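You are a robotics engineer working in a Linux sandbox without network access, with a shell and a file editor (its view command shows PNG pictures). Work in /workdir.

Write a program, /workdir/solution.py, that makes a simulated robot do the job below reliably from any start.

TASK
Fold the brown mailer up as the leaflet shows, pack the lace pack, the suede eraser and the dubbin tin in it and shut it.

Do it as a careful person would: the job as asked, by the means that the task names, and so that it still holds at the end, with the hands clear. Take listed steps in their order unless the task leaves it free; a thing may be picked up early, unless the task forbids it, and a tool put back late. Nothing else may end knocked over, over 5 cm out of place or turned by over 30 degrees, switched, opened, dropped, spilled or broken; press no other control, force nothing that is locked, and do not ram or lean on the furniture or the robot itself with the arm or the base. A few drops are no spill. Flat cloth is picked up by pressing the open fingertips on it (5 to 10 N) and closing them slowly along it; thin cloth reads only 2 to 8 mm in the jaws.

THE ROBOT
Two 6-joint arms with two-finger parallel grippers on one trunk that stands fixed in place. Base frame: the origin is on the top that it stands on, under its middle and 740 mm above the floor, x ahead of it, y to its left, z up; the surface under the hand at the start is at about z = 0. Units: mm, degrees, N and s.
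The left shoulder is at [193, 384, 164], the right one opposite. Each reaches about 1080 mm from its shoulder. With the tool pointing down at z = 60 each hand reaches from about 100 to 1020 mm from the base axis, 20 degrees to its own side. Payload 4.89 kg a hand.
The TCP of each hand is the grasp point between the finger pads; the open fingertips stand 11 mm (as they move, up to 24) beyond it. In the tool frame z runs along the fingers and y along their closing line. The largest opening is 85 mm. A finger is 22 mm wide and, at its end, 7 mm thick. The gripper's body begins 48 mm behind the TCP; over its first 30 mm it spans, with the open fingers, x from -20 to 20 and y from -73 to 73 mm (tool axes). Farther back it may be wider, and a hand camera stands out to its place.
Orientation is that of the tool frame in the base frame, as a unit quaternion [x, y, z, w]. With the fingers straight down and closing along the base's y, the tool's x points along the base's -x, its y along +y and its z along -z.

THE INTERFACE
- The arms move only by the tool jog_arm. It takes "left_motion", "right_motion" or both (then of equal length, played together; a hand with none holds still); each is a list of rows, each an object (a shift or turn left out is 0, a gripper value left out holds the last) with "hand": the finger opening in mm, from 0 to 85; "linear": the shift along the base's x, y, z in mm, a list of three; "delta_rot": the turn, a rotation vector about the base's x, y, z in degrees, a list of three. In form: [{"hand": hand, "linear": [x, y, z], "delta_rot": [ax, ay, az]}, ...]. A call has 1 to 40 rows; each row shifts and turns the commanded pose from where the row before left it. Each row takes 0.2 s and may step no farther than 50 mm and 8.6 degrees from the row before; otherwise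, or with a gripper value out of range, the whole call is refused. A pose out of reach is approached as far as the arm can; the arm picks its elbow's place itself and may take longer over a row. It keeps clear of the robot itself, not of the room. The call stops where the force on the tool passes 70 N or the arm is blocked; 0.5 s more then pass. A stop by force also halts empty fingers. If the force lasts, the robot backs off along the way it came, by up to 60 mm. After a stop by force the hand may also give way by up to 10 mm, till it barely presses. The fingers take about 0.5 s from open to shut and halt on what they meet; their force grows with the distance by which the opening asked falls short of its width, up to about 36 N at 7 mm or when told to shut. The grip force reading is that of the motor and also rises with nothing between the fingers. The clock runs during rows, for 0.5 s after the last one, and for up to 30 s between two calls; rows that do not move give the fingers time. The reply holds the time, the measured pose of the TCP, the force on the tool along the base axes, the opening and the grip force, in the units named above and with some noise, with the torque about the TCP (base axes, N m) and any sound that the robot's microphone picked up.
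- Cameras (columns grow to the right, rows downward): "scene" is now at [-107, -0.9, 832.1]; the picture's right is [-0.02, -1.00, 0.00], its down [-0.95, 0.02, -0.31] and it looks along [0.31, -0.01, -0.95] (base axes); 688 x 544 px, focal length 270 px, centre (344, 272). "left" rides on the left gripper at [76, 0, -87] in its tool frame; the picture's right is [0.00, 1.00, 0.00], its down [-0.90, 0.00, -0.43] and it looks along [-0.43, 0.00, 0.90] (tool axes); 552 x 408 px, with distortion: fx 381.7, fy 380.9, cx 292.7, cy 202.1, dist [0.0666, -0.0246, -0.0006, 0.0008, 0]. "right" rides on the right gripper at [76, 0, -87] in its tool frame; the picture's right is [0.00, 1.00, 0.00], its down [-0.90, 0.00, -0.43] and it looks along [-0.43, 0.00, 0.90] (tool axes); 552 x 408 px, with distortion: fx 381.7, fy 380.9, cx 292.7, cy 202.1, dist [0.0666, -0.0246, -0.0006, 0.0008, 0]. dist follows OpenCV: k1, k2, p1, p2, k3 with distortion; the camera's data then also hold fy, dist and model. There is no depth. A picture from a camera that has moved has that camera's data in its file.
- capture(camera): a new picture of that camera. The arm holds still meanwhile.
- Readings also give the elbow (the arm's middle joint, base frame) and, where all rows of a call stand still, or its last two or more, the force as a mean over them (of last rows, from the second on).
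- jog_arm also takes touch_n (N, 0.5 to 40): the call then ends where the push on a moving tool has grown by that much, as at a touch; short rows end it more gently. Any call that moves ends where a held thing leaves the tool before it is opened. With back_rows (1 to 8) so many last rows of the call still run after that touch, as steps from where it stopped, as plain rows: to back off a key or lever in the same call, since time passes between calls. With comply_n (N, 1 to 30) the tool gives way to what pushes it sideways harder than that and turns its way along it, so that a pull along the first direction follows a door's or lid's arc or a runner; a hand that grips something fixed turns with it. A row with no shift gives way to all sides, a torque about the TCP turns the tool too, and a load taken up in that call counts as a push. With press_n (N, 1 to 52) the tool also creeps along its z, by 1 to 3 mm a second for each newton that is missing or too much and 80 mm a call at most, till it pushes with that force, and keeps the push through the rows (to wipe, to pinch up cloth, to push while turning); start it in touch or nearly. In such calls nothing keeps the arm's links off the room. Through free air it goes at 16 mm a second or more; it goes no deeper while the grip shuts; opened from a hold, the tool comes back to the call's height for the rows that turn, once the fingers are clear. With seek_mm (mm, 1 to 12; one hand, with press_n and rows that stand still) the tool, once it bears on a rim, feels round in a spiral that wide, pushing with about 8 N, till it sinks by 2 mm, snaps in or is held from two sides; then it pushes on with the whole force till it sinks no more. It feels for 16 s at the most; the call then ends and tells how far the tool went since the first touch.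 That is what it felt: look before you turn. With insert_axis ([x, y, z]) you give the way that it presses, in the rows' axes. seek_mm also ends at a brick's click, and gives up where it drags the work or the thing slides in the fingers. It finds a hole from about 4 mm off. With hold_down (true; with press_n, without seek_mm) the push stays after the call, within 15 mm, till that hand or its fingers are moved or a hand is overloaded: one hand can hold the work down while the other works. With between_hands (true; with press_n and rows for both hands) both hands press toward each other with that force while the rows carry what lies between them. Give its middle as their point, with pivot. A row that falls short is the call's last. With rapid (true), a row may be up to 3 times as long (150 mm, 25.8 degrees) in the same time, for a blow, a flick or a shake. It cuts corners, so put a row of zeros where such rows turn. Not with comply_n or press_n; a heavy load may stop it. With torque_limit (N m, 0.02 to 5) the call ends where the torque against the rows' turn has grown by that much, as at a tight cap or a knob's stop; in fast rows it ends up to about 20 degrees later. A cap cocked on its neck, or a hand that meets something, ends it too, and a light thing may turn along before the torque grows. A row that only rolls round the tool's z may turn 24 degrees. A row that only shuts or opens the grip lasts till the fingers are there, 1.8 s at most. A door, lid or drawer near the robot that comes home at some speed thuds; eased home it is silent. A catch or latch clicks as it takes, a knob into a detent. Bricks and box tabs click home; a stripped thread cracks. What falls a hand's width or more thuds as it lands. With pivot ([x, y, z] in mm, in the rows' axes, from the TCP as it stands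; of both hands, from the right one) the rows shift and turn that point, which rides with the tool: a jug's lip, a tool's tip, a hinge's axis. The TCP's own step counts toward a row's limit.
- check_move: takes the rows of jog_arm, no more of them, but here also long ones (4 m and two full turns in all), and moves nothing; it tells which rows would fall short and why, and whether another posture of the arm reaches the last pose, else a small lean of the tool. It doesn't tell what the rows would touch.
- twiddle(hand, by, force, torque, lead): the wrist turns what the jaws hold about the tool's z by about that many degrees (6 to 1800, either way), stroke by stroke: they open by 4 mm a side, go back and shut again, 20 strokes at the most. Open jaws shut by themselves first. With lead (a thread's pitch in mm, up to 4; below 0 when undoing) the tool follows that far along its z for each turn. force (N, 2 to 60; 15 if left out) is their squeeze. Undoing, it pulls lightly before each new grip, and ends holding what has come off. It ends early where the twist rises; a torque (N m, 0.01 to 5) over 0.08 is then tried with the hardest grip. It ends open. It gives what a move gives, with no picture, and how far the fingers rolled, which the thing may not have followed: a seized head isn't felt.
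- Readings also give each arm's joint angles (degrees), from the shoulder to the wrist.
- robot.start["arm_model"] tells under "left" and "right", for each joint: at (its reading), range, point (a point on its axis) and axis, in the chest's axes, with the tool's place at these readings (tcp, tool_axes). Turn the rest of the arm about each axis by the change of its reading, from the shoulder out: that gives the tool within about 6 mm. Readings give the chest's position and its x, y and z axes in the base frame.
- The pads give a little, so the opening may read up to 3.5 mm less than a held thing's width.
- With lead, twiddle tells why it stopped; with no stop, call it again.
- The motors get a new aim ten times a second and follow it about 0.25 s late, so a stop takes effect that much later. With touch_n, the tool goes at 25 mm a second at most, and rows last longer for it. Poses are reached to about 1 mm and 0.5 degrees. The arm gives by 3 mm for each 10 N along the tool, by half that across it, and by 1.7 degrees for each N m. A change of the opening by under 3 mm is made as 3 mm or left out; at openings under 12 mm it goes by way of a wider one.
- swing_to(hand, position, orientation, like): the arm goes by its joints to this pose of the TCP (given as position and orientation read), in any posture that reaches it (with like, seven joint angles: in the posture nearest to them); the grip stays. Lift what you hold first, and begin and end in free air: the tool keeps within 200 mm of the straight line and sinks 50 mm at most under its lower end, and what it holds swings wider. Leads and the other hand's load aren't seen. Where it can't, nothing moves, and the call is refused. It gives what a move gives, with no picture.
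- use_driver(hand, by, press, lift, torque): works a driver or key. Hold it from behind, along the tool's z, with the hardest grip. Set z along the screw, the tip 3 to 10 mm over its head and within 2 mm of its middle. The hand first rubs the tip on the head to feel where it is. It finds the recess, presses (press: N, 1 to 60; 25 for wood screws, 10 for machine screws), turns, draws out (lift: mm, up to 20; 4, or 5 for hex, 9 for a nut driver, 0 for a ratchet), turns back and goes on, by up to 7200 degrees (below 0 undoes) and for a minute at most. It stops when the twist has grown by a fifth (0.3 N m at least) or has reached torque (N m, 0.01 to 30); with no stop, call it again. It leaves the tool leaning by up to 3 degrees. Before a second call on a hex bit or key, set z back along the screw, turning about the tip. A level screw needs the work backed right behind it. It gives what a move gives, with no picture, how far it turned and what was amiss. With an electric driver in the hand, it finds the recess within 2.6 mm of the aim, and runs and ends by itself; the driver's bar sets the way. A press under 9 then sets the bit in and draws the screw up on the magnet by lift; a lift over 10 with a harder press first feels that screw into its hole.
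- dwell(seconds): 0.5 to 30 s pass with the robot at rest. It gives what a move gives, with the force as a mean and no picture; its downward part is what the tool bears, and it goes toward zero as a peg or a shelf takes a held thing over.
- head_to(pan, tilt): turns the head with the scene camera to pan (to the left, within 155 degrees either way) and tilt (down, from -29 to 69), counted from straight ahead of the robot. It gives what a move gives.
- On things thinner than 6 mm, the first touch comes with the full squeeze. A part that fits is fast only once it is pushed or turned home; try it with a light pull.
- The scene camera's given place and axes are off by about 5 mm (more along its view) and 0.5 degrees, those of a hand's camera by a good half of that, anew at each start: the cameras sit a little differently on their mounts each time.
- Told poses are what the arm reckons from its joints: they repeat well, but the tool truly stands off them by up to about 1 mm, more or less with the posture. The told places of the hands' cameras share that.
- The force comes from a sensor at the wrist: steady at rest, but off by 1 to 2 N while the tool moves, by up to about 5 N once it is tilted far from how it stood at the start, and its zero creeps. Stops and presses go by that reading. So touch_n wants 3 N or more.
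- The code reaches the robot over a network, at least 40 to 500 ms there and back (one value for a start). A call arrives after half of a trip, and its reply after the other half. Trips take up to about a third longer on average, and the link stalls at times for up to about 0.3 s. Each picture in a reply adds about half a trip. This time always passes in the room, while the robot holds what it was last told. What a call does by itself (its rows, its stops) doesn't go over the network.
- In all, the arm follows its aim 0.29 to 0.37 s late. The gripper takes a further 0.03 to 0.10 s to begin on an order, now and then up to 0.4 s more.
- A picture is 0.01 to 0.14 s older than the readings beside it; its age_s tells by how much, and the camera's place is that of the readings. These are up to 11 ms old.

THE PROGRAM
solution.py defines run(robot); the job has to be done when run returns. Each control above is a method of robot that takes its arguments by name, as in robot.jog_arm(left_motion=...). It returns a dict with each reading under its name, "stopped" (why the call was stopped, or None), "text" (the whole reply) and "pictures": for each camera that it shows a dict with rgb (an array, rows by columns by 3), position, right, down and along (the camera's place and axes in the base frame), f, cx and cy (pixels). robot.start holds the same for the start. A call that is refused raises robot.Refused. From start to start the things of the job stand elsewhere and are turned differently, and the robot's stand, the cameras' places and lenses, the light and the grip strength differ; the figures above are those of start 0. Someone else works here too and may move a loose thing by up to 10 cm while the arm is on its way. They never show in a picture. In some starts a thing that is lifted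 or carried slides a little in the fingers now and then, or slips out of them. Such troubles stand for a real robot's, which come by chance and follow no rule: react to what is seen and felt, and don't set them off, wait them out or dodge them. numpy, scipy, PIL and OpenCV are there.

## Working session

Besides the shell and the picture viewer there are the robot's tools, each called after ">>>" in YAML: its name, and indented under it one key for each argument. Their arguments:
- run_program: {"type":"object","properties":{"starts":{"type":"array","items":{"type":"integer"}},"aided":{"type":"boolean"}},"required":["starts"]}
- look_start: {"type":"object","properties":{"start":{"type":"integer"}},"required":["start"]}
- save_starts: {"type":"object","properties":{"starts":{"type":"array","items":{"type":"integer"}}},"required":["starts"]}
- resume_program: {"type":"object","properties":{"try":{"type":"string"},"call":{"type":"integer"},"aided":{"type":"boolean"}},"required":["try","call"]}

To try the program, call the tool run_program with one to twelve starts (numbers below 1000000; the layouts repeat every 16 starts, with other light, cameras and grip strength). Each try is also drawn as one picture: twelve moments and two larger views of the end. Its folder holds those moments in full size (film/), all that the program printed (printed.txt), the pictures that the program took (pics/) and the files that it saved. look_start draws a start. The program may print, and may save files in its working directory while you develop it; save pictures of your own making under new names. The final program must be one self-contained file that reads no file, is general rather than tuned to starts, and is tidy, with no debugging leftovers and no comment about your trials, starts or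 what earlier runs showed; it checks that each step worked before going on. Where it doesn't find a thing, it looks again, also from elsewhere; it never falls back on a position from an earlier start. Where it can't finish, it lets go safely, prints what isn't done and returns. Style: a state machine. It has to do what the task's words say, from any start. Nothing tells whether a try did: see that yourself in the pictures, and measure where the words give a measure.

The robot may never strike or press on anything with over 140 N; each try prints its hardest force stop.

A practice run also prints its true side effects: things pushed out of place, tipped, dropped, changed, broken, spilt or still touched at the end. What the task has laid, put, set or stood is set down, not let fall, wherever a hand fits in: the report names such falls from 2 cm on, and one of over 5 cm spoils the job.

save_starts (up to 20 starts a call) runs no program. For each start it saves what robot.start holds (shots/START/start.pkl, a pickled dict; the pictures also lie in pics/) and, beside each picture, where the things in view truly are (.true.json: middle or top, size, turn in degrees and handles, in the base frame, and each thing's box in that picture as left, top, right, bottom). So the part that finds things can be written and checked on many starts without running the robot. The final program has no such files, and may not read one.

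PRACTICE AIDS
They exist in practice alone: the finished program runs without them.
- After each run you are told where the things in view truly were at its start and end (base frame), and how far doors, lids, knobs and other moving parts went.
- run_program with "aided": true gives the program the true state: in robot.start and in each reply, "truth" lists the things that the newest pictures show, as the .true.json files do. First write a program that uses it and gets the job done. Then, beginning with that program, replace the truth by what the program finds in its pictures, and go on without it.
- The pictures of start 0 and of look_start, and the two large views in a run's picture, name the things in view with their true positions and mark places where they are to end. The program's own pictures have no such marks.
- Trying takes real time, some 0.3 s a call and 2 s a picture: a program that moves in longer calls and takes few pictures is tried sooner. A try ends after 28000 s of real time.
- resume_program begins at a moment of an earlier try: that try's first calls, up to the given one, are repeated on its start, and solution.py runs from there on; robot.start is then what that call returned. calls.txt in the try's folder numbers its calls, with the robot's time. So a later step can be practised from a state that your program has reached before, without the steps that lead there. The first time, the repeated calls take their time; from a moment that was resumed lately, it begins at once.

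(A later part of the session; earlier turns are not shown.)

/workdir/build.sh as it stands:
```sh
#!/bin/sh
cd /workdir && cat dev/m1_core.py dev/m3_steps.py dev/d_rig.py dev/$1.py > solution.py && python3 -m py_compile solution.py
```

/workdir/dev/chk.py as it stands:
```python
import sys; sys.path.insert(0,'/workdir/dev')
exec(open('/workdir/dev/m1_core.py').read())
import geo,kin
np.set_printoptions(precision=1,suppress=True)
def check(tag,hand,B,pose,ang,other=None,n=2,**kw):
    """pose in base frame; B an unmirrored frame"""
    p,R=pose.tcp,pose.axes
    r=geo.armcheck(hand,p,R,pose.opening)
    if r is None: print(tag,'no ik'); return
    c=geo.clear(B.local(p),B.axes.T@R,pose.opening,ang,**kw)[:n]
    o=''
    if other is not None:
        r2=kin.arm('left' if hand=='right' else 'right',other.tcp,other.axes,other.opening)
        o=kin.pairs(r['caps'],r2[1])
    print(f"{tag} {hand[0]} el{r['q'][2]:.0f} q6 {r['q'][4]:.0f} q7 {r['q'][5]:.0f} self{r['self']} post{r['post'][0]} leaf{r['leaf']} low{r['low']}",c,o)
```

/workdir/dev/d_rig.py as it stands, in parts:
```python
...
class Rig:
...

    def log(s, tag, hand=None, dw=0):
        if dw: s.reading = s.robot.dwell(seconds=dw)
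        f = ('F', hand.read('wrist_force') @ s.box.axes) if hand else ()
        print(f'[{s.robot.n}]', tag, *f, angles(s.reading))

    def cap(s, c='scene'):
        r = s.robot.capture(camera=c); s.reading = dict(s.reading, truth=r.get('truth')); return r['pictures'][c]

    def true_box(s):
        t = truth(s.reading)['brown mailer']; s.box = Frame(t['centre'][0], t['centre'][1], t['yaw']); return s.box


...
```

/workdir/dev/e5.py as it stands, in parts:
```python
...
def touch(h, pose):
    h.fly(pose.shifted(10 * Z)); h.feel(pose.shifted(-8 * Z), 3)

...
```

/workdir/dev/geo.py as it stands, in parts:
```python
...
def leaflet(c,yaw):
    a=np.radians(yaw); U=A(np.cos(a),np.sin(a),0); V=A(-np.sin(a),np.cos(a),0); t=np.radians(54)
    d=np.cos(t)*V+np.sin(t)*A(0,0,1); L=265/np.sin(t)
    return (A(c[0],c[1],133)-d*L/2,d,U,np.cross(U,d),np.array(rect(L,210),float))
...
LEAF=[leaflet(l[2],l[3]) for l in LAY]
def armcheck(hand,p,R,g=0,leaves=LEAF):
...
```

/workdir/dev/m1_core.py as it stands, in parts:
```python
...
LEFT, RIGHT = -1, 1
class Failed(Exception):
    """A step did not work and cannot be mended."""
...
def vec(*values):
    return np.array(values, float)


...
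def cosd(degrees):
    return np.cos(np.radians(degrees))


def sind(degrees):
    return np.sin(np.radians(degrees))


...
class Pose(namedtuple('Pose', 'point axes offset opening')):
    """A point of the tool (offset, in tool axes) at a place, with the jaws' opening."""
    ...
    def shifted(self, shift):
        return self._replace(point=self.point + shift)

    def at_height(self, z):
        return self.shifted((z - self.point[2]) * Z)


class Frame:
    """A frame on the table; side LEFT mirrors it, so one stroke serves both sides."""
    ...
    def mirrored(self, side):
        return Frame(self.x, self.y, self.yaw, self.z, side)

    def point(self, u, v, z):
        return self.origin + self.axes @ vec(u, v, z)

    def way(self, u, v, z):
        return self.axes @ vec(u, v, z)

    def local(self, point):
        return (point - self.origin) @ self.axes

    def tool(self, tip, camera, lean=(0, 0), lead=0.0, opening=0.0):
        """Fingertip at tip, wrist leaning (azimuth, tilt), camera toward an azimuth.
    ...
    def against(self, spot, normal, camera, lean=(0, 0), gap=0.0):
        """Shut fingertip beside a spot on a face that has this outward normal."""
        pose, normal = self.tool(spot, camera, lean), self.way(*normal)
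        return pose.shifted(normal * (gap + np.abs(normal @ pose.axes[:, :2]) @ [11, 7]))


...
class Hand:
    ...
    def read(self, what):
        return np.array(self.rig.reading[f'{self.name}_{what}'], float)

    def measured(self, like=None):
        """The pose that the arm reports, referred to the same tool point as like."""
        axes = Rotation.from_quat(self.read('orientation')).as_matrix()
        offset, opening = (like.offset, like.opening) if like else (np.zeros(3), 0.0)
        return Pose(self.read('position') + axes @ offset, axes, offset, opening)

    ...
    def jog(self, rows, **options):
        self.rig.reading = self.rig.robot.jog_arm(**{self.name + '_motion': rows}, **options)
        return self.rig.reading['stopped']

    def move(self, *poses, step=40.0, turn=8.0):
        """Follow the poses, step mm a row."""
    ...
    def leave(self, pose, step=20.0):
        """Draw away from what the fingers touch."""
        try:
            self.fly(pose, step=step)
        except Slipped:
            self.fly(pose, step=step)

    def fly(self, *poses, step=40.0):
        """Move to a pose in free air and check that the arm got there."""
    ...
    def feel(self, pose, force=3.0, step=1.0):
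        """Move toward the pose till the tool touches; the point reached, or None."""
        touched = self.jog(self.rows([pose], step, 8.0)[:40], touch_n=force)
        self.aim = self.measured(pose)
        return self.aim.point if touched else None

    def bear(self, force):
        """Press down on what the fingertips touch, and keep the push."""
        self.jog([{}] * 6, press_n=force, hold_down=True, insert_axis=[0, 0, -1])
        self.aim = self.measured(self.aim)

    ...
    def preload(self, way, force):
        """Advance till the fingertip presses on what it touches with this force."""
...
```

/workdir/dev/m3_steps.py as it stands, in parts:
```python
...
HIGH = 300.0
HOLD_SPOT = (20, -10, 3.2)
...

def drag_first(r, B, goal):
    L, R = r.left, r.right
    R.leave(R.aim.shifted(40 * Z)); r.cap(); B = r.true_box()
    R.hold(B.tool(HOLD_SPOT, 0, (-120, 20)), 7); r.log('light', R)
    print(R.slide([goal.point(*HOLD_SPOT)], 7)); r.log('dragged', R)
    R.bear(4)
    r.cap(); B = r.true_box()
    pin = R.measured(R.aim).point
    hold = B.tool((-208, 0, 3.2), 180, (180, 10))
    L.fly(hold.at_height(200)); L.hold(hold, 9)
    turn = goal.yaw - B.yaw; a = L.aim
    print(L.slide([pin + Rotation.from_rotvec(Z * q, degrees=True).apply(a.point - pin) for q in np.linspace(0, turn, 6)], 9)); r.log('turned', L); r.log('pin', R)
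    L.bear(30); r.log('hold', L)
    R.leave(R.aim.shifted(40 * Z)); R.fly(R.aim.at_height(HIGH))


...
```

```bash
cd /workdir
cat > dev/t6.py <<'EOF'
from chk import *
def flap_grip(M,wall,slant,opening):
    radial=M.way(0,cosd(wall),sind(wall)); out=M.way(1,0,0)
    z=-(radial*cosd(slant)+out*sind(slant)); x=radial*sind(slant)-out*cosd(slant)
    return Pose(M.point(0,51.5,1.6)+radial*228+out*55*sind(slant)/sind(50),np.column_stack([x,np.cross(z,x),z]),vec(0,0,0),opening)
for slant in (35,50):
  print('slant',slant)
  for k,l in enumerate(geo.LAY):
    B=Frame(*l[0],l[1]); p=flap_grip(B.mirrored(LEFT),38,slant,60); p=p.shifted(-40*p.axes[:,2])
    r=geo.armcheck('left',p.tcp,p.axes,60,[geo.LEAF[k]]); print(k,r['q'],r['self'][0],r['leaf'],r['low'],end=' | ')
  print()
  for P in ((200,-115,-85),(210,-115,-85)):
    B=Frame(*P); check('P1','left',B,flap_grip(B.mirrored(LEFT),38,slant,60),dict(B=38),skip=('flap',))
for P in ((205,-115,-85),(278,-80,-72),(297,-75,-95),(297,50,-95)):
    B=Frame(*P)
    for h,s in (('left',LEFT),('right',RIGHT)):
        check(P,h,B,flap_grip(B.mirrored(s),90,0,60),dict(B=90),skip=('flap',))
EOF
cd dev; python3 t6.py
```

```text
slant 35
0 [ 23.  27.  93.  81.  40. 110.] 74.0 12 214 | 1 [ 20.  27.  93.  78.  43. 105.] 74.0 63 214 | 2 [  5.   4. 125.  96.  37. 116.] 73.0 86 214 | 3 [ -4.  -7. 137. 100.  36. 120.] 73.0 143 214 | 4 [ 16.  14. 113.  96.  36. 118.] 73.0 117 214 | 5 [ 23.  27.  94.  82.  40. 110.] 74.0 45 214 | 6 [36. 53. 46. 46. 55. 90.] 77.0 -6 214 | 7 [ 26.  26.  95.  83.  40. 110.] 74.0 95 214 | 8 [  9.  17. 107.  82.  43. 105.] 74.0 87 214 | 9 [ 29.  38.  74.  66.  46. 100.] 75.0 13 214 | 10 [ 30.  29.  89.  80.  40. 110.] 74.0 85 214 | 11 [ 19.  17. 109.  92.  37. 116.] 73.0 55 214 | 12 [30. 43. 63. 53. 57. 88.] 77.0 11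 214 | 13 [  8.   5. 124.  99.  36. 120.] 73.0 64 214 | 14 [41. 61. 30. 40. 53. 92.] 76.0 9 214 | 15 [24. 35. 79. 67. 47. 99.] 75.0 -4 214 | 
P1 l el99 q6 38 q7 114 self(73.0, 'w3-fa') post185.0 leaf-11 low194 [(42.2, 'lid', 'fin'), (58.9, 'LW', 'fin')] 
P1 l el98 q6 38 q7 114 self(73.0, 'w3-fa') post185.0 leaf-19 low194 [(42.2, 'lid', 'fin'), (58.9, 'LW', 'fin')] 
slant 50
0 [ 17.  21. 108.  93.  29. 109.] 72.0 18 190 | 1 [ 14.  21. 107.  87.  32. 103.] 72.0 76 190 | 2 [ -3.  -2. 139. 105.  28. 115.] 72.0 101 190 | 3 [-13. -16. 150. 104.  27. 117.] 72.0 162 190 | 4 [ 10.   9. 128. 111.  26. 121.] 71.0 130 190 | 5 [ 17.  21. 108.  93.  29. 109.] 72.0 60 190 | 6 [30. 47. 61. 52. 44. 85.] 74.0 -17 190 | 7 [ 21.  20. 110.  95.  29. 110.] 72.0 112 190 | 8 [  2.  11. 120.  89.  33. 101.] 73.0 100 190 | 9 [24. 32. 88. 74. 35. 97.] 73.0 2 190 | 10 [ 25.  24. 104.  93.  29. 110.] 72.0 83 190 | 11 [ 13.  12. 124. 107.  27. 118.] 72.0 63 190 | 12 [24. 39. 74. 56. 47. 83.] 75.0 -15 190 | 13 [  1.  -1. 139. 112.  26. 121.] 71.0 87 190 | 14 [36. 52. 51. 50. 42. 88.] 74.0 -14 190 | 15 [19. 29. 92. 74. 36. 95.] 73.0 -10 190 | 
P1 l el113 q6 27 q7 118 self(72.0, 'w3-fa') post182.0 leaf3 low174 [(43.1, 'lid', 'fin'), (54.7, 'LW', 'fin')] 
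P1 l el111 q6 27 q7 117 self(72.0, 'w3-fa') post182.0 leaf-1 low174 [(43.1, 'lid', 'fin'), (54.7, 'LW', 'fin')] 
(205, -115, -85) l el96 q6 90 q7 151 self(85.0, 'w3-fa') post200.0 leaf237 low372 [(44.4, 'lid', 'fin'), (81.5, 'LW', 'fin')] 
(205, -115, -85) r el123 q6 90 q7 121 self(85.0, 'w3-fa') post206.0 leaf237 low372 [(44.4, 'lid', 'fin'), (81.5, 'LW', 'fin')] 
(278, -80, -72) l el98 q6 90 q7 155 self(85.0, 'w3-fa') post204.0 leaf181 low372 [(44.4, 'lid', 'fin'), (81.5, 'LW', 'fin')] 
(278, -80, -72) r el114 q6 90 q7 108 self(85.0, 'w3-fa') post206.0 leaf180 low372 [(44.4, 'lid', 'fin'), (81.5, 'LW', 'fin')] 
(297, -75, -95) l el95 q6 90 q7 132 self(85.0, 'w3-fa') post197.0 leaf162 low372 [(44.4, 'lid', 'fin'), (81.5, 'LW', 'fin')] 
(297, -75, -95) r el114 q6 90 q7 127 self(85.0, 'w3-fa') post201.0 leaf163 low372 [(44.4, 'lid', 'fin'), (81.5, 'LW', 'fin')] 
(297, 50, -95) l el110 q6 90 q7 121 self(85.0, 'w3-fa') post207.0 leaf154 low372 [(44.4, 'lid', 'fin'), (81.5, 'LW', 'fin')] 
(297, 50, -95) r el99 q6 90 q7 139 self(85.0, 'w3-fa') post206.0 leaf155 low372 [(44.4, 'lid', 'fin'), (81.5, 'LW', 'fin')] 
```

```bash
cd /workdir; cat > dev/t6.py <<'EOF'
from chk import *
def flap_grip(M,wall,slant,opening):
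    radial=M.way(0,cosd(wall),sind(wall)); out=M.way(1,0,0)
    z=-(radial*cosd(slant)+out*sind(slant)); x=radial*sind(slant)-out*cosd(slant)
    return Pose(M.point(0,51.5,1.6)+radial*np.interp(slant,[0,50,90],[232,222,206])+out*np.interp(slant,[0,30,90],[30,52,64]),np.column_stack([x,np.cross(z,x),z]),vec(0,0,0),opening)
for k,l in enumerate(geo.LAY):
    print(k,l[1],end=' ')
    for slant in (30,50,65,80,90):
        o=[]
        for B,back in ((Frame(*l[0],l[1]),40),(Frame(*l[0],l[1]),0),(Frame(205,-115,-85),0),(Frame(205,-115,-85),40)):
            p=flap_grip(B.mirrored(LEFT),37,slant,50); p=p.shifted(-back*p.axes[:,2])
            r=geo.armcheck('left',p.tcp,p.axes,50,[geo.LEAF[k]]); o.append((r['q'][2],r['self'][0],r['leaf'],r['low'],r['q'][4]) if r else (999,-99,-99,0,0))
        o=np.array(o); print(f"| {slant}: el{o[:,0].max():.0f} s{o[:,1].min():.0f} lf{o[:,2].min():.0f} q6 {o[:,4].min():.0f}",end=' ')
    print()
EOF
cd dev; python3 t6.py
```

```text
0 -92 | 30: el95 s74 lf-17 q6 42 | 50: el112 s72 lf-3 q6 27 | 65: el126 s70 lf8 q6 15 | 80: el137 s47 lf18 q6 6 | 90: el126 s29 lf-5 q6 10 
1 -93 | 30: el95 s74 lf40 q6 42 | 50: el112 s72 lf59 q6 27 | 65: el126 s70 lf68 q6 15 | 80: el137 s47 lf78 q6 7 | 90: el126 s29 lf83 q6 5 
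2 -69 | 30: el125 s74 lf-3 q6 39 | 50: el141 s71 lf23 q6 25 | 65: el155 s58 lf30 q6 15 | 80: el166 s-12 lf38 q6 6 | 90: el152 s5 lf44 q6 10 
3 -58 | 30: el136 s73 lf12 q6 37 | 50: el153 s66 lf25 q6 24 | 65: el167 s-19 lf35 q6 15 | 80: el178 s-86 lf43 q6 7 | 90: el160 s-74 lf49 q6 2 
4 -79 | 30: el112 s73 lf43 q6 38 | 50: el130 s71 lf56 q6 24 | 65: el144 s69 lf67 q6 15 | 80: el146 s32 lf75 q6 7 | 90: el140 s29 lf80 q6 11 
5 -92 | 30: el95 s74 lf9 q6 42 | 50: el112 s72 lf31 q6 27 | 65: el126 s70 lf40 q6 15 | 80: el137 s47 lf49 q6 6 | 90: el126 s29 lf56 q6 10 
6 -126 | 30: el95 s74 lf-10 q6 42 | 50: el112 s72 lf-22 q6 27 | 65: el126 s70 lf-17 q6 15 | 80: el137 s47 lf-5 q6 7 | 90: el126 s29 lf5 q6 10 
7 -95 | 30: el95 s74 lf44 q6 42 | 50: el113 s72 lf55 q6 27 | 65: el127 s70 lf65 q6 15 | 80: el137 s47 lf74 q6 7 | 90: el126 s29 lf79 q6 11 
8 -82 | 30: el108 s74 lf44 q6 42 | 50: el123 s72 lf57 q6 27 | 65: el135 s70 lf67 q6 15 | 80: el148 s47 lf76 q6 6 | 90: el137 s29 lf81 q6 0 
9 -107 | 30: el95 s74 lf-2 q6 42 | 50: el112 s72 lf-3 q6 27 | 65: el126 s70 lf-1 q6 15 | 80: el137 s47 lf11 q6 7 | 90: el126 s29 lf-38 q6 0 
10 -99 | 30: el95 s74 lf17 q6 42 | 50: el112 s72 lf38 q6 27 | 65: el126 s70 lf51 q6 15 | 80: el137 s47 lf60 q6 7 | 90: el126 s29 lf36 q6 11 
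11 -83 | 30: el108 s74 lf-2 q6 39 | 50: el126 s71 lf0 q6 25 | 65: el139 s69 lf5 q6 15 | 80: el143 s34 lf15 q6 7 | 90: el137 s29 lf20 q6 11 
12 -122 | 30: el95 s74 lf8 q6 42 | 50: el112 s72 lf-20 q6 27 | 65: el126 s70 lf-32 q6 15 | 80: el137 s47 lf-27 q6 7 | 90: el126 s29 lf-6 q6 11 
13 -70 | 30: el124 s73 lf-27 q6 38 | 50: el141 s71 lf-2 q6 24 | 65: el154 s60 lf0 q6 15 | 80: el158 s30 lf4 q6 7 | 90: el150 s16 lf11 q6 11 
14 -128 | 30: el95 s74 lf6 q6 42 | 50: el112 s72 lf-20 q6 27 | 65: el126 s70 lf-28 q6 15 | 80: el137 s47 lf-26 q6 7 | 90: el126 s29 lf-19 q6 6 
15 -104 | 30: el95 s74 lf-9 q6 42 | 50: el112 s72 lf-16 q6 27 | 65: el126 s70 lf-8 q6 15 | 80: el137 s47 lf14 q6 7 | 90: el126 s29 lf-36 q6 2 
```

```bash
cd /workdir; cat > dev/t6.py <<'EOF'
from chk import *
def wing_grip(M,wall,slant,opening):
    radial=M.way(0,cosd(wall),sind(wall)); out=M.way(1,0,0)
    z=-(radial*cosd(slant)+out*sind(slant)); x=radial*sind(slant)-out*cosd(slant)
    return Pose(M.point(0,51.5,1.6)+radial*138+out*124,np.column_stack([x,np.cross(z,x),z]),vec(0,0,0),opening)
B=Frame(205,-115,-85)
for slant in (20,35,50,65,80): check(slant,'left',B,wing_grip(B.mirrored(LEFT),37,slant,50),dict(B=37),skip=('LW',),n=3)
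for k,l in enumerate(geo.LAY):
    print(k,l[1],end=' ')
    for slant in (20,35,50,65,80):
        o=[]
        for B,back in ((Frame(*l[0],l[1]),40),(Frame(*l[0],l[1]),0),(Frame(205,-115,-85),0),(Frame(205,-115,-85),40)):
            p=wing_grip(B.mirrored(LEFT),37,slant,50); p=p.shifted(-back*p.axes[:,2])
            r=geo.armcheck('left',p.tcp,p.axes,50,[geo.LEAF[k]]); o.append((r['q'][2],r['self'][0],r['leaf'],r['low'],r['q'][4]) if r else (999,-99,-99,0,0))
        o=np.array(o); print(f"| {slant}: el{o[:,0].max():.0f} s{o[:,1].min():.0f} lf{o[:,2].min():.0f} q6 {o[:,4].min():.0f}",end=' ')
    print()
EOF
cd dev; python3 t6.py
```

```text
20 l el107 q6 52 q7 108 self(76.0, 'w3-fa') post185.0 leaf5 low148 [(5.4, 'flap', 'cam'), (37.3, 'lid', 'fin'), (49.9, 'LBE', 'fin')] 
35 l el117 q6 41 q7 107 self(74.0, 'w3-fa') post182.0 leaf14 low134 [(33.3, 'flap', 'cam'), (34.7, 'lid', 'fin'), (48.1, 'LBE', 'fin')] 
50 l el128 q6 30 q7 108 self(72.0, 'w3-fa') post181.0 leaf19 low115 [(33.2, 'lid', 'fin'), (44.3, 'table', 'link'), (48.3, 'LBE', 'fin')] 
65 l el139 q6 17 q7 112 self(70.0, 'w3-fa') post181.0 leaf23 low91 [(32.9, 'lid', 'fin'), (35.2, 'table', 'link'), (50.5, 'LBE', 'fin')] 
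80 l el147 q6 6 q7 155 self(64.0, 'w3-fa') post181.0 leaf32 low47 [(23.9, 'table', 'link'), (33.7, 'lid', 'fin'), (47.8, 'flap', 'fin')] 
0 -92 | 20: el107 s76 lf-4 q6 52 | 35: el117 s74 lf7 q6 41 | 50: el128 s72 lf25 q6 30 | 65: el139 s70 lf31 q6 17 | 80: el147 s64 lf39 q6 6 
1 -93 | 20: el107 s76 lf61 q6 52 | 35: el117 s74 lf79 q6 41 | 50: el128 s72 lf89 q6 30 | 65: el139 s70 lf97 q6 17 | 80: el147 s64 lf106 q6 6 
2 -69 | 20: el135 s75 lf11 q6 48 | 35: el145 s73 lf39 q6 38 | 50: el156 s55 lf43 q6 28 | 65: el167 s-15 lf49 q6 17 | 80: el999 s-99 lf-99 q6 0 
3 -58 | 20: el146 s75 lf35 q6 45 | 35: el157 s52 lf50 q6 36 | 50: el167 s-14 lf58 q6 28 | 65: el999 s-99 lf-99 q6 0 | 80: el999 s-99 lf-99 q6 0 
4 -79 | 20: el123 s75 lf64 q6 47 | 35: el134 s73 lf81 q6 37 | 50: el145 s71 lf89 q6 26 | 65: el157 s46 lf98 q6 15 | 80: el167 s-24 lf106 q6 6 
5 -92 | 20: el107 s76 lf34 q6 52 | 35: el117 s74 lf52 q6 41 | 50: el128 s72 lf57 q6 30 | 65: el139 s70 lf65 q6 17 | 80: el147 s64 lf73 q6 6 
6 -126 | 20: el107 s76 lf-6 q6 52 | 35: el117 s74 lf-18 q6 41 | 50: el128 s72 lf-21 q6 30 | 65: el139 s70 lf-17 q6 17 | 80: el147 s64 lf7 q6 6 
7 -95 | 20: el108 s76 lf73 q6 52 | 35: el118 s74 lf79 q6 41 | 50: el128 s72 lf87 q6 30 | 65: el139 s70 lf96 q6 17 | 80: el148 s64 lf103 q6 6 
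8 -82 | 20: el120 s76 lf68 q6 52 | 35: el129 s74 lf84 q6 41 | 50: el138 s72 lf92 q6 30 | 65: el146 s70 lf100 q6 17 | 80: el153 s64 lf109 q6 6 
9 -107 | 20: el107 s76 lf13 q6 52 | 35: el117 s74 lf2 q6 41 | 50: el128 s72 lf-3 q6 30 | 65: el139 s70 lf-2 q6 17 | 80: el147 s64 lf15 q6 6 
10 -99 | 20: el107 s76 lf36 q6 52 | 35: el117 s74 lf48 q6 41 | 50: el128 s72 lf67 q6 30 | 65: el139 s70 lf73 q6 17 | 80: el147 s64 lf81 q6 6 
11 -83 | 20: el119 s76 lf13 q6 49 | 35: el130 s73 lf26 q6 38 | 50: el141 s71 lf31 q6 27 | 65: el152 s70 lf41 q6 16 | 80: el162 s10 lf50 q6 6 
12 -122 | 20: el107 s76 lf6 q6 52 | 35: el117 s74 lf-21 q6 41 | 50: el128 s72 lf-41 q6 30 | 65: el139 s70 lf-20 q6 17 | 80: el147 s64 lf8 q6 6 
13 -70 | 20: el134 s75 lf3 q6 46 | 35: el145 s73 lf6 q6 36 | 50: el156 s52 lf19 q6 26 | 65: el168 s-28 lf23 q6 16 | 80: el172 s-56 lf32 q6 6 
14 -128 | 20: el107 s76 lf5 q6 52 | 35: el117 s74 lf-19 q6 41 | 50: el128 s72 lf-36 q6 30 | 65: el139 s70 lf-39 q6 17 | 80: el147 s64 lf-41 q6 6 
15 -104 | 20: el107 s76 lf-2 q6 52 | 35: el117 s74 lf-10 q6 41 | 50: el128 s72 lf-8 q6 30 | 65: el139 s70 lf21 q6 17 | 80: el147 s64 lf34 q6 6 
```

```bash
cd /workdir
python3 - <<'EOF'
import re
s=open('/workdir/dev/m3_steps.py').read()
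i=s.index('def drag_first')
s=s[:i]+'''def touch(hand, pose, force=3):
    hand.fly(pose.shifted(10 * Z))
    if hand.feel(pose.shifted(-8 * Z), force) is None:
        raise Failed('there is no card under the finger')


def drag(r, B, goal):
    R = r.right
    touch(R, B.tool(HOLD_SPOT, 0, (-120, 20)))
    shift = (goal.origin - B.origin) * 1.25
    down = R.aim.shifted(-2 * Z)
    R.move(down, down, down.shifted(shift), step=5); r.log('dragged', R)
    R.leave(R.aim.shifted(12 * Z))


def turn(r, B, yaw):
    side = LEFT if yaw < B.yaw else RIGHT
    pusher, pin = r.hand(side), r.hand(-side)
    spot = lambda y, gap=0: Frame(B.x, B.y, y, side=side).tool((72.5 + gap, 205, 100), 0, (0, 14), lead=-11)
    pusher.fly(pusher.aim.at_height(HIGH), spot(B.yaw, 25).at_height(HIGH))
    hold = B.mirrored(-side).tool((0, 0, 3.2), 0)
    pin.fly(pin.aim.at_height(HIGH), hold.at_height(HIGH))
    pin.hold(hold, 4)
    pusher.fly(spot(B.yaw, 25))
    pusher.move(*[spot(y) for y in np.linspace(B.yaw, yaw, 12)], step=6); r.log('turned', pusher)
    pusher.leave(spot(yaw, 25)); pusher.fly(pusher.aim.at_height(HIGH))
    pin.leave(pin.aim.shifted(30 * Z)); pin.fly(pin.aim.at_height(HIGH))


def hold_panel(r, B, side, force):
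    hand = r.hand(side)
    pose = B.mirrored(side).tool((158, 0, 3.2), 20, (20, 28), lead=11)
    hand.fly(hand.aim.at_height(HIGH), pose.at_height(HIGH))
    hand.hold(pose, force)


def rise(hand):
    hand.leave(hand.aim.shifted(-30 * hand.aim.axes[:, 2]))
    hand.fly(hand.aim.at_height(HIGH))


def crease_back(r, B, force):
    R = r.right
    end = lambda a, cam, tilt: (lambda p: p.shifted(p.axes[:, 2] * 24))(B.against((10, 51.5 + 241 * cosd(a), 1.6 + 241 * sind(a)), (0, 1, 0), cam, (90, tilt)))
    face = lambda a, rad, tilt: B.against((10, 51.5 + rad * cosd(a) + 1.6 * sind(a), 1.6 + rad * sind(a) - 1.6 * cosd(a)), (0, sind(a), -cosd(a)), 70, (90, tilt))
    at = lambda a: face(a, 58, np.interp(a, [75, 100, 150], [45, 33, 0]))
    start = B.tool((10, 280, 112), 0)
    R.fly(start.at_height(HIGH), start)
    R.move(end(40, 0, 0), end(50, 20, 8), end(60, 45, 20), end(72, 70, 34), step=12)
    R.move(face(76, 190, 36), face(82, 150, 36), face(90, 105, 36), *[at(a) for a in np.linspace(100, 144, 12)], step=10); r.log('144', R)
    R.bear(force); R.bear(force); r.log('top', R)
    R.leave(R.aim.shifted(10 * Z))
    R.move(*[at(a) for a in np.linspace(140, 75, 16)], step=8); r.log('back', R, 1)
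    R.fly(R.aim.shifted(B.way(0, 40, 30))); R.fly(R.aim.shifted(B.way(0, 20, 230)))


def carry(r, B, goal, hand, lean=0):
    grip = lambda F, opening, up=0: F.tool((0, 51.5, 205 + up), 0 if hand is r.right else 180, opening=opening)._replace(offset=vec(0, 0, 23.8))
    hand.fly(hand.aim.at_height(HIGH), grip(B, 80).at_height(HIGH), grip(B, 80))
    hand.move(grip(B, 0), step=40); hand.jog([{'hand': 0}] * 3); r.log(('pinched', hand.read('opening')), hand)
    hand.move(grip(B, 0, 8), grip(goal, 0, 8), grip(goal, 0), step=8, turn=3); r.log('carried', hand)
    hand.move(grip(goal, 60)); hand.jog([{}] * 3)
    hand.leave(grip(goal, 60).at_height(HIGH))
    hand.aim = hand.aim._replace(opening=0)


def front_wall(r, B, force):
    R = r.right; u = -40
    edge = lambda v, z, tilt=0: B.tool((u, v, z), -90, (-90, tilt), lead=-11)
    R.fly(edge(-138, HIGH), edge(-138, 10))
    z0 = R.feel(edge(-138, -6))[2]
    R.move(edge(-138, z0 + .3))
    v0 = B.local(R.feel(edge(-116, z0 + .3), step=.7))[1]
    R.preload(B.way(0, 1, 0), 5); v1 = B.local(R.aim.point)[1]; print(z0, v0, v1)
    rad = -51.5 - v1
    arc = lambda a: edge(-51.5 - rad * cosd(a) - 1.3 * sind(a), z0 + 1.6 + rad * sind(a) - 1.3 * cosd(a))
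    R.move(*[arc(a) for a in np.arange(0, 31, 2)], step=4); r.log(30, R)
    R.move(*[arc(a) for a in np.arange(32, 57, 2)], step=4); r.log(56, R)
    face = lambda a, rad=58: B.against((u, -51.5 - rad * cosd(a) - 1.6 * sind(a), 1.6 + rad * sind(a) - 1.6 * cosd(a)), (0, -sind(a), -cosd(a)), -90, (-90, np.interp(a, [110, 150], [0, 10])))
    R.move(edge(-76, 60), face(90), step=4); r.log(90, R)
    R.move(*[face(a) for a in np.linspace(95, 144, 12)], step=8); r.log(144, R)
    R.bear(force); R.bear(force); r.log('top', R)
    R.leave(R.aim.shifted(10 * Z))
    R.move(*[face(a) for a in np.linspace(140, 90, 12)], edge(-80, 58), step=8); r.log('back', R, 1)
    R.fly(R.aim.at_height(HIGH))


def back_ear(r, B, side, top):
    hand, M = r.hand(side), B.mirrored(side)
    def at(a, d=34):
        az = np.interp(a, [45, 135], [10, -8])
        return M.against((85 + d * cosd(a) + 1.6 * sind(a), 51.5 - d * sind(a) + 1.6 * cosd(a), 16), (sind(a), cosd(a), 0), az, (az, 45))
    start = at(-25, 38).shifted(M.way(0, 8, 0))
    out = start.shifted(M.way(70, 0, 50))
    hand.fly(out.at_height(HIGH), out, start); r.log('behind', hand)
    for a0, a1 in ((-20, 40), (45, 90), (95, top)):
        hand.move(*[at(a) for a in np.linspace(a0, a1, 10)], step=8); r.log(a1, hand)
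    hand.move(*[at(a) for a in np.linspace(top, 40, 14)], step=8); r.log('back', hand, 1)
    hand.fly(hand.aim.shifted(M.way(50, -10, 40))); hand.fly(hand.aim.at_height(HIGH))


def front_ear(r, B, side):
    hand, M = r.hand(side), B.mirrored(side)
    def jaw(u, v, opening):
        """v: the inner face of the sweeping finger"""
        return M.tool((u, v - opening / 2, 50), 0, opening=opening)
    start = jaw(120, -85, 0)
    hand.fly(start.at_height(HIGH), start); r.log('behind', hand)
    hand.move(jaw(120, -55, 0), jaw(119, -42, 5), step=6); r.log('a', hand)
    hand.move(jaw(107, -26, 30), jaw(97, -21, 45), step=6); r.log('b', hand)
    hand.move(jaw(80, -21, 45), step=6); r.log('c', hand)
    hand.move(jaw(62, -18, 45), jaw(56, -21, 42), step=6); r.log('d', hand)
    hand.move(jaw(54, -33, 24), step=3); r.log('e', hand)
    hand.move(jaw(54, -42, 12), step=3); hand.jog([{}] * 3); r.log('f', hand)
    hand.move(jaw(54, -21, 42), jaw(62, -18, 45), jaw(97, -21, 45), jaw(115, -30, 30), step=6); r.log('back', hand, 1)
    hand.fly(hand.aim.at_height(HIGH)); hand.aim = hand.aim._replace(opening=0)
'''
open('/workdir/dev/m3_steps.py','w').write(s)
s=open('/workdir/dev/d_rig.py').read()
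s=s.replace("    def log(s,","    def hand(s, side): return s.left if side == LEFT else s.right\n\n    def look(s, c='scene'): s.cap(c); return s.true_box()\n\n    def log(s,")
open('/workdir/dev/d_rig.py','w').write(s)
EOF
cat > dev/e6.py <<'EOF'
def run(robot):
    r = Rig(robot); L, R = r.left, r.right
    R.aim = R.aim._replace(opening=70); L.aim = L.aim._replace(opening=0)
    R.leave(R.aim.shifted(40 * Z)); B = r.look()
    drag(r, B, Frame(210, -115, -85)); B = r.look()
    turn(r, B, -110); B = r.look(); r.log('turned')
    turn(r, B, -85); B = r.look(); r.log('turned')
    hold_panel(r, B, LEFT, 45); B = r.look()
    crease_back(r, B, 25)
    rise(L); B = r.look()
    carry(r, B, Frame(278, -80, -72), R); B = r.look(); r.log('P2a')
    hold_panel(r, B, LEFT, 45); B = r.look()
    front_wall(r, B, 25); B = r.look()
    back_ear(r, B, RIGHT, 135); B = r.look()
    front_ear(r, B, RIGHT); B = r.look()
EOF
./build.sh e6
```

```text
(no output)
```

>>> resume_program:
  try: "023_start0"
  call: 22
  aided: true

```text
start 0: the program ran to its end; ended at 285 s after 114 calls; force stops 0; side effects: kit box left side is still touched; picture: runs/026_start0/film.png
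truly, at the start (base frame, mm): brown mailer middle [152.0, -126.0, 2.0], turned -92.0 degrees; lace pack middle [188.0, 274.0, 12.0], turned -89.0 degrees; brown mailer inside top [156.0, -126.0, 3.0], turned -92.0 degrees; suede eraser middle [132.0, 271.0, 12.0], turned -84.0 degrees; dubbin tin middle [64.0, 267.0, 13.0], turned -87.0 degrees; mailer leaflet middle [542.0, -4.0, 133.0], turned -85.0 degrees; brown mailer left lid wing middle [332.0, -29.0, 2.0], turned to 0.0 degrees (shut 90.0, open 0.0); brown mailer left back ear middle [244.0, -22.0, 2.0], turned to 0.0 degrees (shut 90.0, open 0.0); orange t-shirt middle [351.0, 300.0, 30.0], its own corners (two of the hem, then the upper outer ends) [[274.0, 321.0, 2.0], [340.0, 271.0, 4.0], [339.0, 214.0, 1.0], [296.0, 389.0, 1.0]], the middle of its top edge [450.0, 275.0, 9.0], 18% lying open; brown mailer tuck flap middle [412.0, -137.0, 2.0], turned to -0.0 degrees (shut 90.0, open 0.0); brown mailer lid middle [329.0, -133.0, 2.0], turned to -0.0 degrees (shut 90.0, open 0.0); brown mailer left inner wall middle [161.0, 81.0, 2.0], turned to 0.0 degrees (shut 90.0, open 0.0); brown mailer left wall top middle [159.0, 41.0, 2.0], turned to 0.0 degrees (shut 90.0, open 0.0); brown mailer left outer wall middle [158.0, 0.0, 2.0], turned to -0.0 degrees (shut 90.0, open 0.0); brown mailer back wall middle [241.0, -129.0, 2.0], turned to -0.0 degrees (shut 90.0, open 0.0); door middle [664.0, 950.0, 259.0], turned to 0.0 degrees (shut 0.0, open 100.0)
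truly, at the end (base frame, mm): brown mailer middle [271.0, -83.0, 2.0], turned -73.0 degrees; lace pack middle [188.0, 274.0, 12.0], turned -89.0 degrees; brown mailer inside top [275.0, -82.0, 3.0], turned -73.0 degrees; suede eraser middle [132.0, 271.0, 12.0], turned -84.0 degrees; dubbin tin middle [64.0, 267.0, 13.0], turned -87.0 degrees; brown mailer left wall top middle [222.0, 76.0, 1.0], turned to 2.4 degrees (shut 90.0, open 0.0); brown mailer left outer wall middle [234.0, 37.0, 1.0], turned to -0.2 degrees (shut 90.0, open 0.0); brown mailer left inner wall middle [210.0, 114.0, 3.0], turned to -0.0 degrees (shut 90.0, open 0.0); brown mailer left back ear middle [298.0, 38.0, 36.0], turned to -10.5 degrees (shut 90.0, open 0.0); brown mailer left front ear middle [156.0, -6.0, 2.0], turned to 0.8 degrees (shut 90.0, open 0.0); brown mailer left lid wing middle [310.0, 38.0, 124.0], turned to -0.0 degrees (shut 90.0, open 0.0); brown mailer back wall middle [327.0, -66.0, 39.0], turned to 79.8 degrees (shut 90.0, open 0.0); brown mailer front wall middle [187.0, -110.0, 2.0], turned to 0.0 degrees (shut 90.0, open 0.0); brown mailer lid middle [341.0, -61.0, 125.0], turned to 0.9 degrees (shut 90.0, open 0.0); brown mailer tuck flap middle [353.0, -58.0, 207.0], turned to 1.3 degrees (shut 90.0, open 0.0); goods tray middle [120.0, 270.0, 6.0], turned -87.0 degrees
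truly, parts that move: brown mailer left lid wing turns from 90 (shut) to 0 (open) degrees: 0 at the start, 0 to 0 on the way, -0 at the end; brown mailer left back ear turns from 90 (shut) to 0 (open) degrees: 0 at the start, -27.9 to 0 on the way, -10.5 at the end; brown mailer tuck flap turns from 90 (shut) to 0 (open) degrees: -0 at the start, -0 to 2.2 on the way, 1.3 at the end; brown mailer lid turns from 90 (shut) to 0 (open) degrees: -0 at the start, -0 to 3.3 on the way, 0.9 at the end; brown mailer left inner wall turns from 90 (shut) to 0 (open) degrees: 0 at the start, 0 to 0 on the way, -0 at the end; brown mailer left wall top turns from 90 (shut) to 0 (open) degrees: 0 at the start, 0 to 2.4 on the way, 2.4 at the end; brown mailer left outer wall turns from 90 (shut) to 0 (open) degrees: -0 at the start, -0.2 to 0.3 on the way, -0.2 at the end; brown mailer back wall turns from 90 (shut) to 0 (open) degrees: -0 at the start, -0 to 149.1 on the way, 79.8 at the end
 y-88.0 t0 | BW=38 TF=1
[35] turned M[211.0, -119.0, 2.0] y-88.0 t0 | BW=38 TF=1
[44] 144 F [-0.7  7.6  4.9] M[210.0, -119.0, 2.0] y-88.0 t0 | BW=139 LBE=-5 LWT=2 L=1 RBE=-4
[46] top F [-0.1  1.3 20.7] M[210.0, -119.0, 2.0] y-88.0 t0 | BW=149 LBE=-28 LWT=2 L=1 RBE=-28
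[51] back F [ 0.9  1.1 -1. ] M[210.0, -119.0, 2.0] y-88.0 t0 | BW=82 LBE=-11 LWT=2 L=1 RBE=-11 TF=1
[60] ('pinched', array(3.)) F [-0.4  0.2  0.2] M[210.0, -116.0, 2.0] y-88.0 t0 | BW=89 LBE=-11 LWT=1 L=1 RBE=-11
[61] carried F [-0.9  0.9 -0.3] M[271.0, -82.0, 2.0] y-72.0 t0 | BW=86 LBE=-11 L=1 RBE=-11 TF=2
[66] P2a M[271.0, -82.0, 2.0] y-72.0 t0 | BW=82 LBE=-11 LWT=1 L=1 RBE=-11 TF=1
0.0318687094263268 -126.03107588653859 -124.0310758865386
[80] 30 F [-0.3  0.9 -0.2] M[272.0, -82.0, 2.0] y-72.0 t0 | BW=82 LBE=-11 LWT=2 L=1
[81] 56 F [0.1 0.8 0. ] M[272.0, -82.0, 2.0] y-72.0 t0 | BW=82 LBE=-11 LWT=2 L=1
[82] 90 F [-0.1  0.7  0.6] M[272.0, -82.0, 2.0] y-72.0 t0 | BW=82 LBE=-11 LWT=2 L=1 TF=1
[83] 144 F [-0.2  0.5  0.4] M[272.0, -82.0, 2.0] y-72.0 t0 | BW=82 LBE=-11 LWT=2 L=1 RBE=-11 TF=1
[85] top F [ 2.9 -3.  23.1] M[272.0, -82.0, 2.0] y-72.0 t0 | BW=82 LBE=-11 LWT=2 L=1 RBE=-11
[89] back F [-0.1  1.4  0.1] M[272.0, -82.0, 2.0] y-72.0 t0 | BW=82 LBE=-10 LWT=2 L=1
[92] behind F [ 0.2  1.2 -1.1] M[272.0, -83.0, 2.0] y-72.0 t0 | BW=82 LBE=-10 LWT=2 RBE=-10
[93] 40 F [ 0.   3.6 -1.8] M[272.0, -83.0, 2.0] y-72.0 t0 | BW=97 LBE=-10 LWT=2 RBE=28 ROW=-1
[94] 90 F [ 1.5  1.8 -0.7] M[271.0, -83.0, 2.0] y-73.0 t0 | BW=92 LBE=-10 LFE=1 LWT=2 RBE=89 RWT=1
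[95] 135 F [ 0.3  0.2 -0.9] M[271.0, -83.0, 2.0] y-73.0 t0 | BW=85 LBE=-10 LFE=1 LWT=2 RBE=132 RWT=1
[97] back F [-1.   0.3 -1.8] M[271.0, -83.0, 2.0] y-73.0 t0 | BW=80 LBE=-10 LFE=1 LWT=2 RBE=68 RWT=1
[102] behind F [0.1 1.1 1.1] M[271.0, -83.0, 2.0] y-73.0 t0 | LBE=-10 LFE=1 LWT=2 RBE=68 RWT=1
[103] a F [-0.6  1.1  0.7] M[271.0, -83.0, 2.0] y-73.0 t0 | LBE=-10 LFE=1 LWT=2 RBE=68 RLW=1 RWT=1
[104] b F [0.4 0.7 1. ] M[271.0, -83.0, 2.0] y-73.0 t0 | LBE=-10 LFE=1 LWT=2 RBE=68 RLW=1 RWT=1
[105] c F [-0.1  1.   0.8] M[271.0, -83.0, 2.0] y-73.0 t0 | LBE=-10 LFE=1 LWT=2 RBE=68 RLW=1 RWT=1
[106] d F [ 0.3  1.2 -0.1] M[271.0, -83.0, 2.0] y-73.0 t0 | BW=80 LBE=-10 LFE=1 LWT=2 RBE=68
[107] e F [-0.2  1.2 -0.4] M[271.0, -83.0, 2.0] y-73.0 t0 | BW=80 LBE=-10 LFE=1 LWT=2 RBE=68
[109] f F [0.4 1.4 0.4] M[271.0, -83.0, 2.0] y-73.0 t0 | BW=80 LBE=-10 LFE=1 LWT=2 RBE=68
[111] back F [ 0.2  1.4 -0.4] M[271.0, -83.0, 2.0] y-73.0 t0 | LBE=-10 LFE=1 LWT=2 RBE=68 RLW=1 RWT=1
```

```bash
cd /workdir; head -8 runs/026_start0/printed.txt; sed -n '88,106p' runs/026_start0/calls.txt
```

```text
[7] dragged F [ 0.9 -3.3  6.5] M[206.0, -115.0, 2.0] y-93.0 t0 | BW=37
[17] turned F [ 0.6  0.  -0.1] M[205.0, -124.0, 2.0] y-107.0 t0 | BW=37 TF=1
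[23] turned M[205.0, -124.0, 2.0] y-107.0 t0 | BW=37 TF=1
[30] turned F [ 0.2  1.2 -0.2] M[211.0, -119.0, 2.0] y-88.0 t0 | BW=38 TF=1
[35] turned M[211.0, -119.0, 2.0] y-88.0 t0 | BW=38 TF=1
[44] 144 F [-0.7  7.6  4.9] M[210.0, -119.0, 2.0] y-88.0 t0 | BW=139 LBE=-5 LWT=2 L=1 RBE=-4
[46] top F [-0.1  1.3 20.7] M[210.0, -119.0, 2.0] y-88.0 t0 | BW=149 LBE=-28 LWT=2 L=1 RBE=-28
[51] back F [ 0.9  1.1 -1. ] M[210.0, -119.0, 2.0] y-88.0 t0 | BW=82 LBE=-11 LWT=2 L=1 RBE=-11 TF=1
88 184.7 s capture
89 186.2 s jog_arm
90 188.6 s jog_arm
91 189.5 s jog_arm
92 193.2 s jog_arm
93 195.1 s jog_arm
94 195.2 s capture
95 200.0 s jog_arm
96 201.0 s jog_arm
97 201.9 s jog_arm
98 204.8 s jog_arm
99 205.8 s jog_arm
100 210.2 s jog_arm
101 211.6 s jog_arm
102 215.5 s jog_arm
103 218.8 s jog_arm
104 221.8 s jog_arm
105 224.9 s jog_arm
106 226.9 s jog_arm
```

```bash
cd /workdir; cat > dev/e7.py <<'EOF'
def run(robot):
    r = Rig(robot); L, R = r.left, r.right
    B = r.look(); u = -40
    edge = lambda v, z, tilt=0: B.tool((u, v, z), -90, (-90, tilt), lead=-11)
    R.aim = R.measured(edge(0, 0)); print(B.local(R.aim.point)); r.log('idle', R, .5)
    z0 = 0.03
    v0 = B.local(R.feel(edge(-116, z0 + .3), step=.7))[1]; print(v0); r.log('touch', R)
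    for k in range(4):
        R.move(R.aim.shifted(B.way(0, 1.5, 0)), step=1); r.log(B.local(R.measured(R.aim).point), R); 
    r.log('wait', R, 3); r.log('L', L)
    v1 = B.local(R.aim.point)[1]
    rad = -51.5 - v1
    arc = lambda a: edge(-51.5 - rad * cosd(a) - 1.3 * sind(a), z0 + 1.6 + rad * sind(a) - 1.3 * cosd(a))
    for a in (2, 4, 8, 14, 22, 32, 44, 56):
        R.move(arc(a - 1), arc(a), step=4); r.log(a, R)
EOF
./build.sh e7
```

```text
(no output)
```

>>> resume_program:
  try: "026_start0"
  call: 99
  aided: true

```text
start 0: the program ran to its end; ended at 231 s after 16 calls; force stops 0; side effects: kit box left side is still touched; picture: runs/027_start0/film.png
truly, at the start (base frame, mm): brown mailer middle [152.0, -126.0, 2.0], turned -92.0 degrees; lace pack middle [188.0, 274.0, 12.0], turned -89.0 degrees; brown mailer inside top [156.0, -126.0, 3.0], turned -92.0 degrees; suede eraser middle [132.0, 271.0, 12.0], turned -84.0 degrees; dubbin tin middle [64.0, 267.0, 13.0], turned -87.0 degrees; mailer leaflet middle [542.0, -4.0, 133.0], turned -85.0 degrees; brown mailer left lid wing middle [332.0, -29.0, 2.0], turned to 0.0 degrees (shut 90.0, open 0.0); brown mailer left back ear middle [244.0, -22.0, 2.0], turned to 0.0 degrees (shut 90.0, open 0.0); orange t-shirt middle [351.0, 300.0, 30.0], its own corners (two of the hem, then the upper outer ends) [[274.0, 321.0, 2.0], [340.0, 271.0, 4.0], [339.0, 214.0, 1.0], [296.0, 389.0, 1.0]], the middle of its top edge [450.0, 275.0, 9.0], 18% lying open; brown mailer tuck flap middle [412.0, -137.0, 2.0], turned to -0.0 degrees (shut 90.0, open 0.0); brown mailer lid middle [329.0, -133.0, 2.0], turned to -0.0 degrees (shut 90.0, open 0.0); brown mailer left inner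 wall middle [161.0, 81.0, 2.0], turned to 0.0 degrees (shut 90.0, open 0.0); brown mailer left wall top middle [159.0, 41.0, 2.0], turned to 0.0 degrees (shut 90.0, open 0.0); brown mailer left outer wall middle [158.0, 0.0, 2.0], turned to -0.0 degrees (shut 90.0, open 0.0); brown mailer back wall middle [241.0, -129.0, 2.0], turned to -0.0 degrees (shut 90.0, open 0.0); door middle [664.0, 950.0, 259.0], turned to 0.0 degrees (shut 0.0, open 100.0)
truly, at the end (base frame, mm): brown mailer middle [277.0, -81.0, 2.0], turned -71.0 degrees; lace pack middle [188.0, 274.0, 12.0], turned -89.0 degrees; suede eraser middle [132.0, 271.0, 12.0], turned -84.0 degrees; dubbin tin middle [64.0, 267.0, 13.0], turned -87.0 degrees; brown mailer left wall top middle [222.0, 77.0, 1.0], turned to 2.2 degrees (shut 90.0, open 0.0); brown mailer left outer wall middle [235.0, 38.0, 1.0], turned to -0.2 degrees (shut 90.0, open 0.0); brown mailer left inner wall middle [208.0, 114.0, 3.0], turned to -0.0 degrees (shut 90.0, open 0.0); brown mailer left back ear middle [299.0, 40.0, 37.0], turned to -10.6 degrees (shut 90.0, open 0.0); brown mailer front wall middle [194.0, -110.0, 8.0], turned to 10.1 degrees (shut 90.0, open 0.0); brown mailer left front ear middle [159.0, -8.0, 8.0], turned to 0.4 degrees (shut 90.0, open 0.0); brown mailer left lid wing middle [306.0, 40.0, 124.0], turned to -0.0 degrees (shut 90.0, open 0.0); brown mailer right front ear middle [230.0, -211.0, 8.0], turned to 0.1 degrees (shut 90.0, open 0.0); brown mailer back wall middle [330.0, -62.0, 39.0], turned to 81.8 degrees (shut 90.0, open 0.0); brown mailer lid middle [341.0, -58.0, 125.0], turned to 1.3 degrees (shut 90.0, open 0.0); brown mailer right outer wall middle [318.0, -200.0, 2.0], turned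 to 0.0 degrees (shut 90.0, open 0.0); goods tray middle [120.0, 270.0, 6.0], turned -87.0 degrees
truly, parts that move: brown mailer left lid wing turns from 90 (shut) to 0 (open) degrees: 0 at the start, 0 to 0 on the way, -0 at the end; brown mailer left back ear turns from 90 (shut) to 0 (open) degrees: 0 at the start, -27.9 to 0 on the way, -10.6 at the end; brown mailer tuck flap turns from 90 (shut) to 0 (open) degrees: -0 at the start, -0 to 2.2 on the way, 1.4 at the end; brown mailer lid turns from 90 (shut) to 0 (open) degrees: -0 at the start, -0 to 3.3 on the way, 1.3 at the end; brown mailer left inner wall turns from 90 (shut) to 0 (open) degrees: 0 at the start, 0 to 0 on the way, -0 at the end; brown mailer left wall top turns from 90 (shut) to 0 (open) degrees: 0 at the start, 0 to 2.2 on the way, 2.2 at the end; brown mailer left outer wall turns from 90 (shut) to 0 (open) degrees: -0 at the start, -0.2 to 1.8 on the way, -0.2 at the end; brown mailer back wall turns from 90 (shut) to 0 (open) degrees: -0 at the start, -0 to 149.1 on the way, 81.8 at the end
[ -40.4 -138.4    0.1]
[2] idle F [-0.8  0.5  0.5] M[271.0, -82.0, 2.0] y-72.0 t0 | BW=82 LBE=-11 LWT=2 L=1
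-126.17434985829419
[3] touch F [0.1 0.3 0.2] M[271.0, -82.0, 2.0] y-72.0 t0 | BW=82 LBE=-11 LWT=2 L=1
[4] [ -39.3 -126.1    0.1] F [ 2.2 -3.6  1.3] M[271.0, -82.0, 2.0] y-72.0 t0 | BW=82 LBE=-11 LWT=2 L=1
[5] [ -39.2 -125.9    0.1] F [ 1.9 -6.6  1.9] M[271.0, -82.0, 2.0] y-72.0 t0 | BW=82 LBE=-11 LWT=2 L=1
[6] [ -38.8 -125.4    0. ] F [  3.5 -10.    2.9] M[272.0, -82.0, 2.0] y-72.0 t0 | BW=82 LBE=-11 LWT=2 L=1
[7] [ -38.1 -124.2    0. ] F [  3.4 -11.9   3.8] M[273.0, -82.0, 2.0] y-72.0 t0 | BW=82 LBE=-11 LWT=2 L=1
[8] wait F [  4.2 -10.3   3.4] M[274.0, -82.0, 2.0] y-72.0 t0 | BW=82 LBE=-11 LWT=2 L=1
[8] L F [-2.7 -3.2 42.4] M[274.0, -82.0, 2.0] y-72.0 t0 | BW=82 LBE=-11 LWT=2 L=1
[9] 2 F [ 2.3 -8.5 -0.4] M[274.0, -81.0, 2.0] y-71.0 t0 | BW=82 FW=1 LBE=-11 LWT=2 L=1
[10] 4 F [ 3.7 -6.7 -1.1] M[274.0, -81.0, 2.0] y-71.0 t0 | BW=82 FW=3 LBE=-11 LWT=2 L=1
[11] 8 F [ 2.4 -5.  -0.7] M[275.0, -81.0, 2.0] y-71.0 t0 | BW=82 FW=6 LBE=-11 LWT=2 L=1
[12] 14 F [ 1.6 -6.8 -1.2] M[275.0, -81.0, 3.0] y-71.0 t1 | BW=82 FW=11 LBE=-11 LWT=2 L=1
[13] 22 F [ 0.6 -6.4 -1.2] M[276.0, -81.0, 5.0] y-71.0 t2 | BW=82 FW=18 LBE=-11 LOW=2 LWT=2 L=1
[14] 32 F [ 2.5 -6.7 -0.2] M[277.0, -81.0, 2.0] y-71.0 t1 | BW=82 FW=27 LBE=-11 LWT=2 L=1
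[15] 44 F [-0.2  0.7 -0.3] M[277.0, -81.0, 2.0] y-71.0 t0 | BW=82 FW=10 LBE=-11 LWT=2 L=1
[16] 56 F [ 0.   0.4 -0.1] M[277.0, -81.0, 2.0] y-71.0 t0 | BW=82 FW=10 LBE=-11 LWT=2 L=1
```

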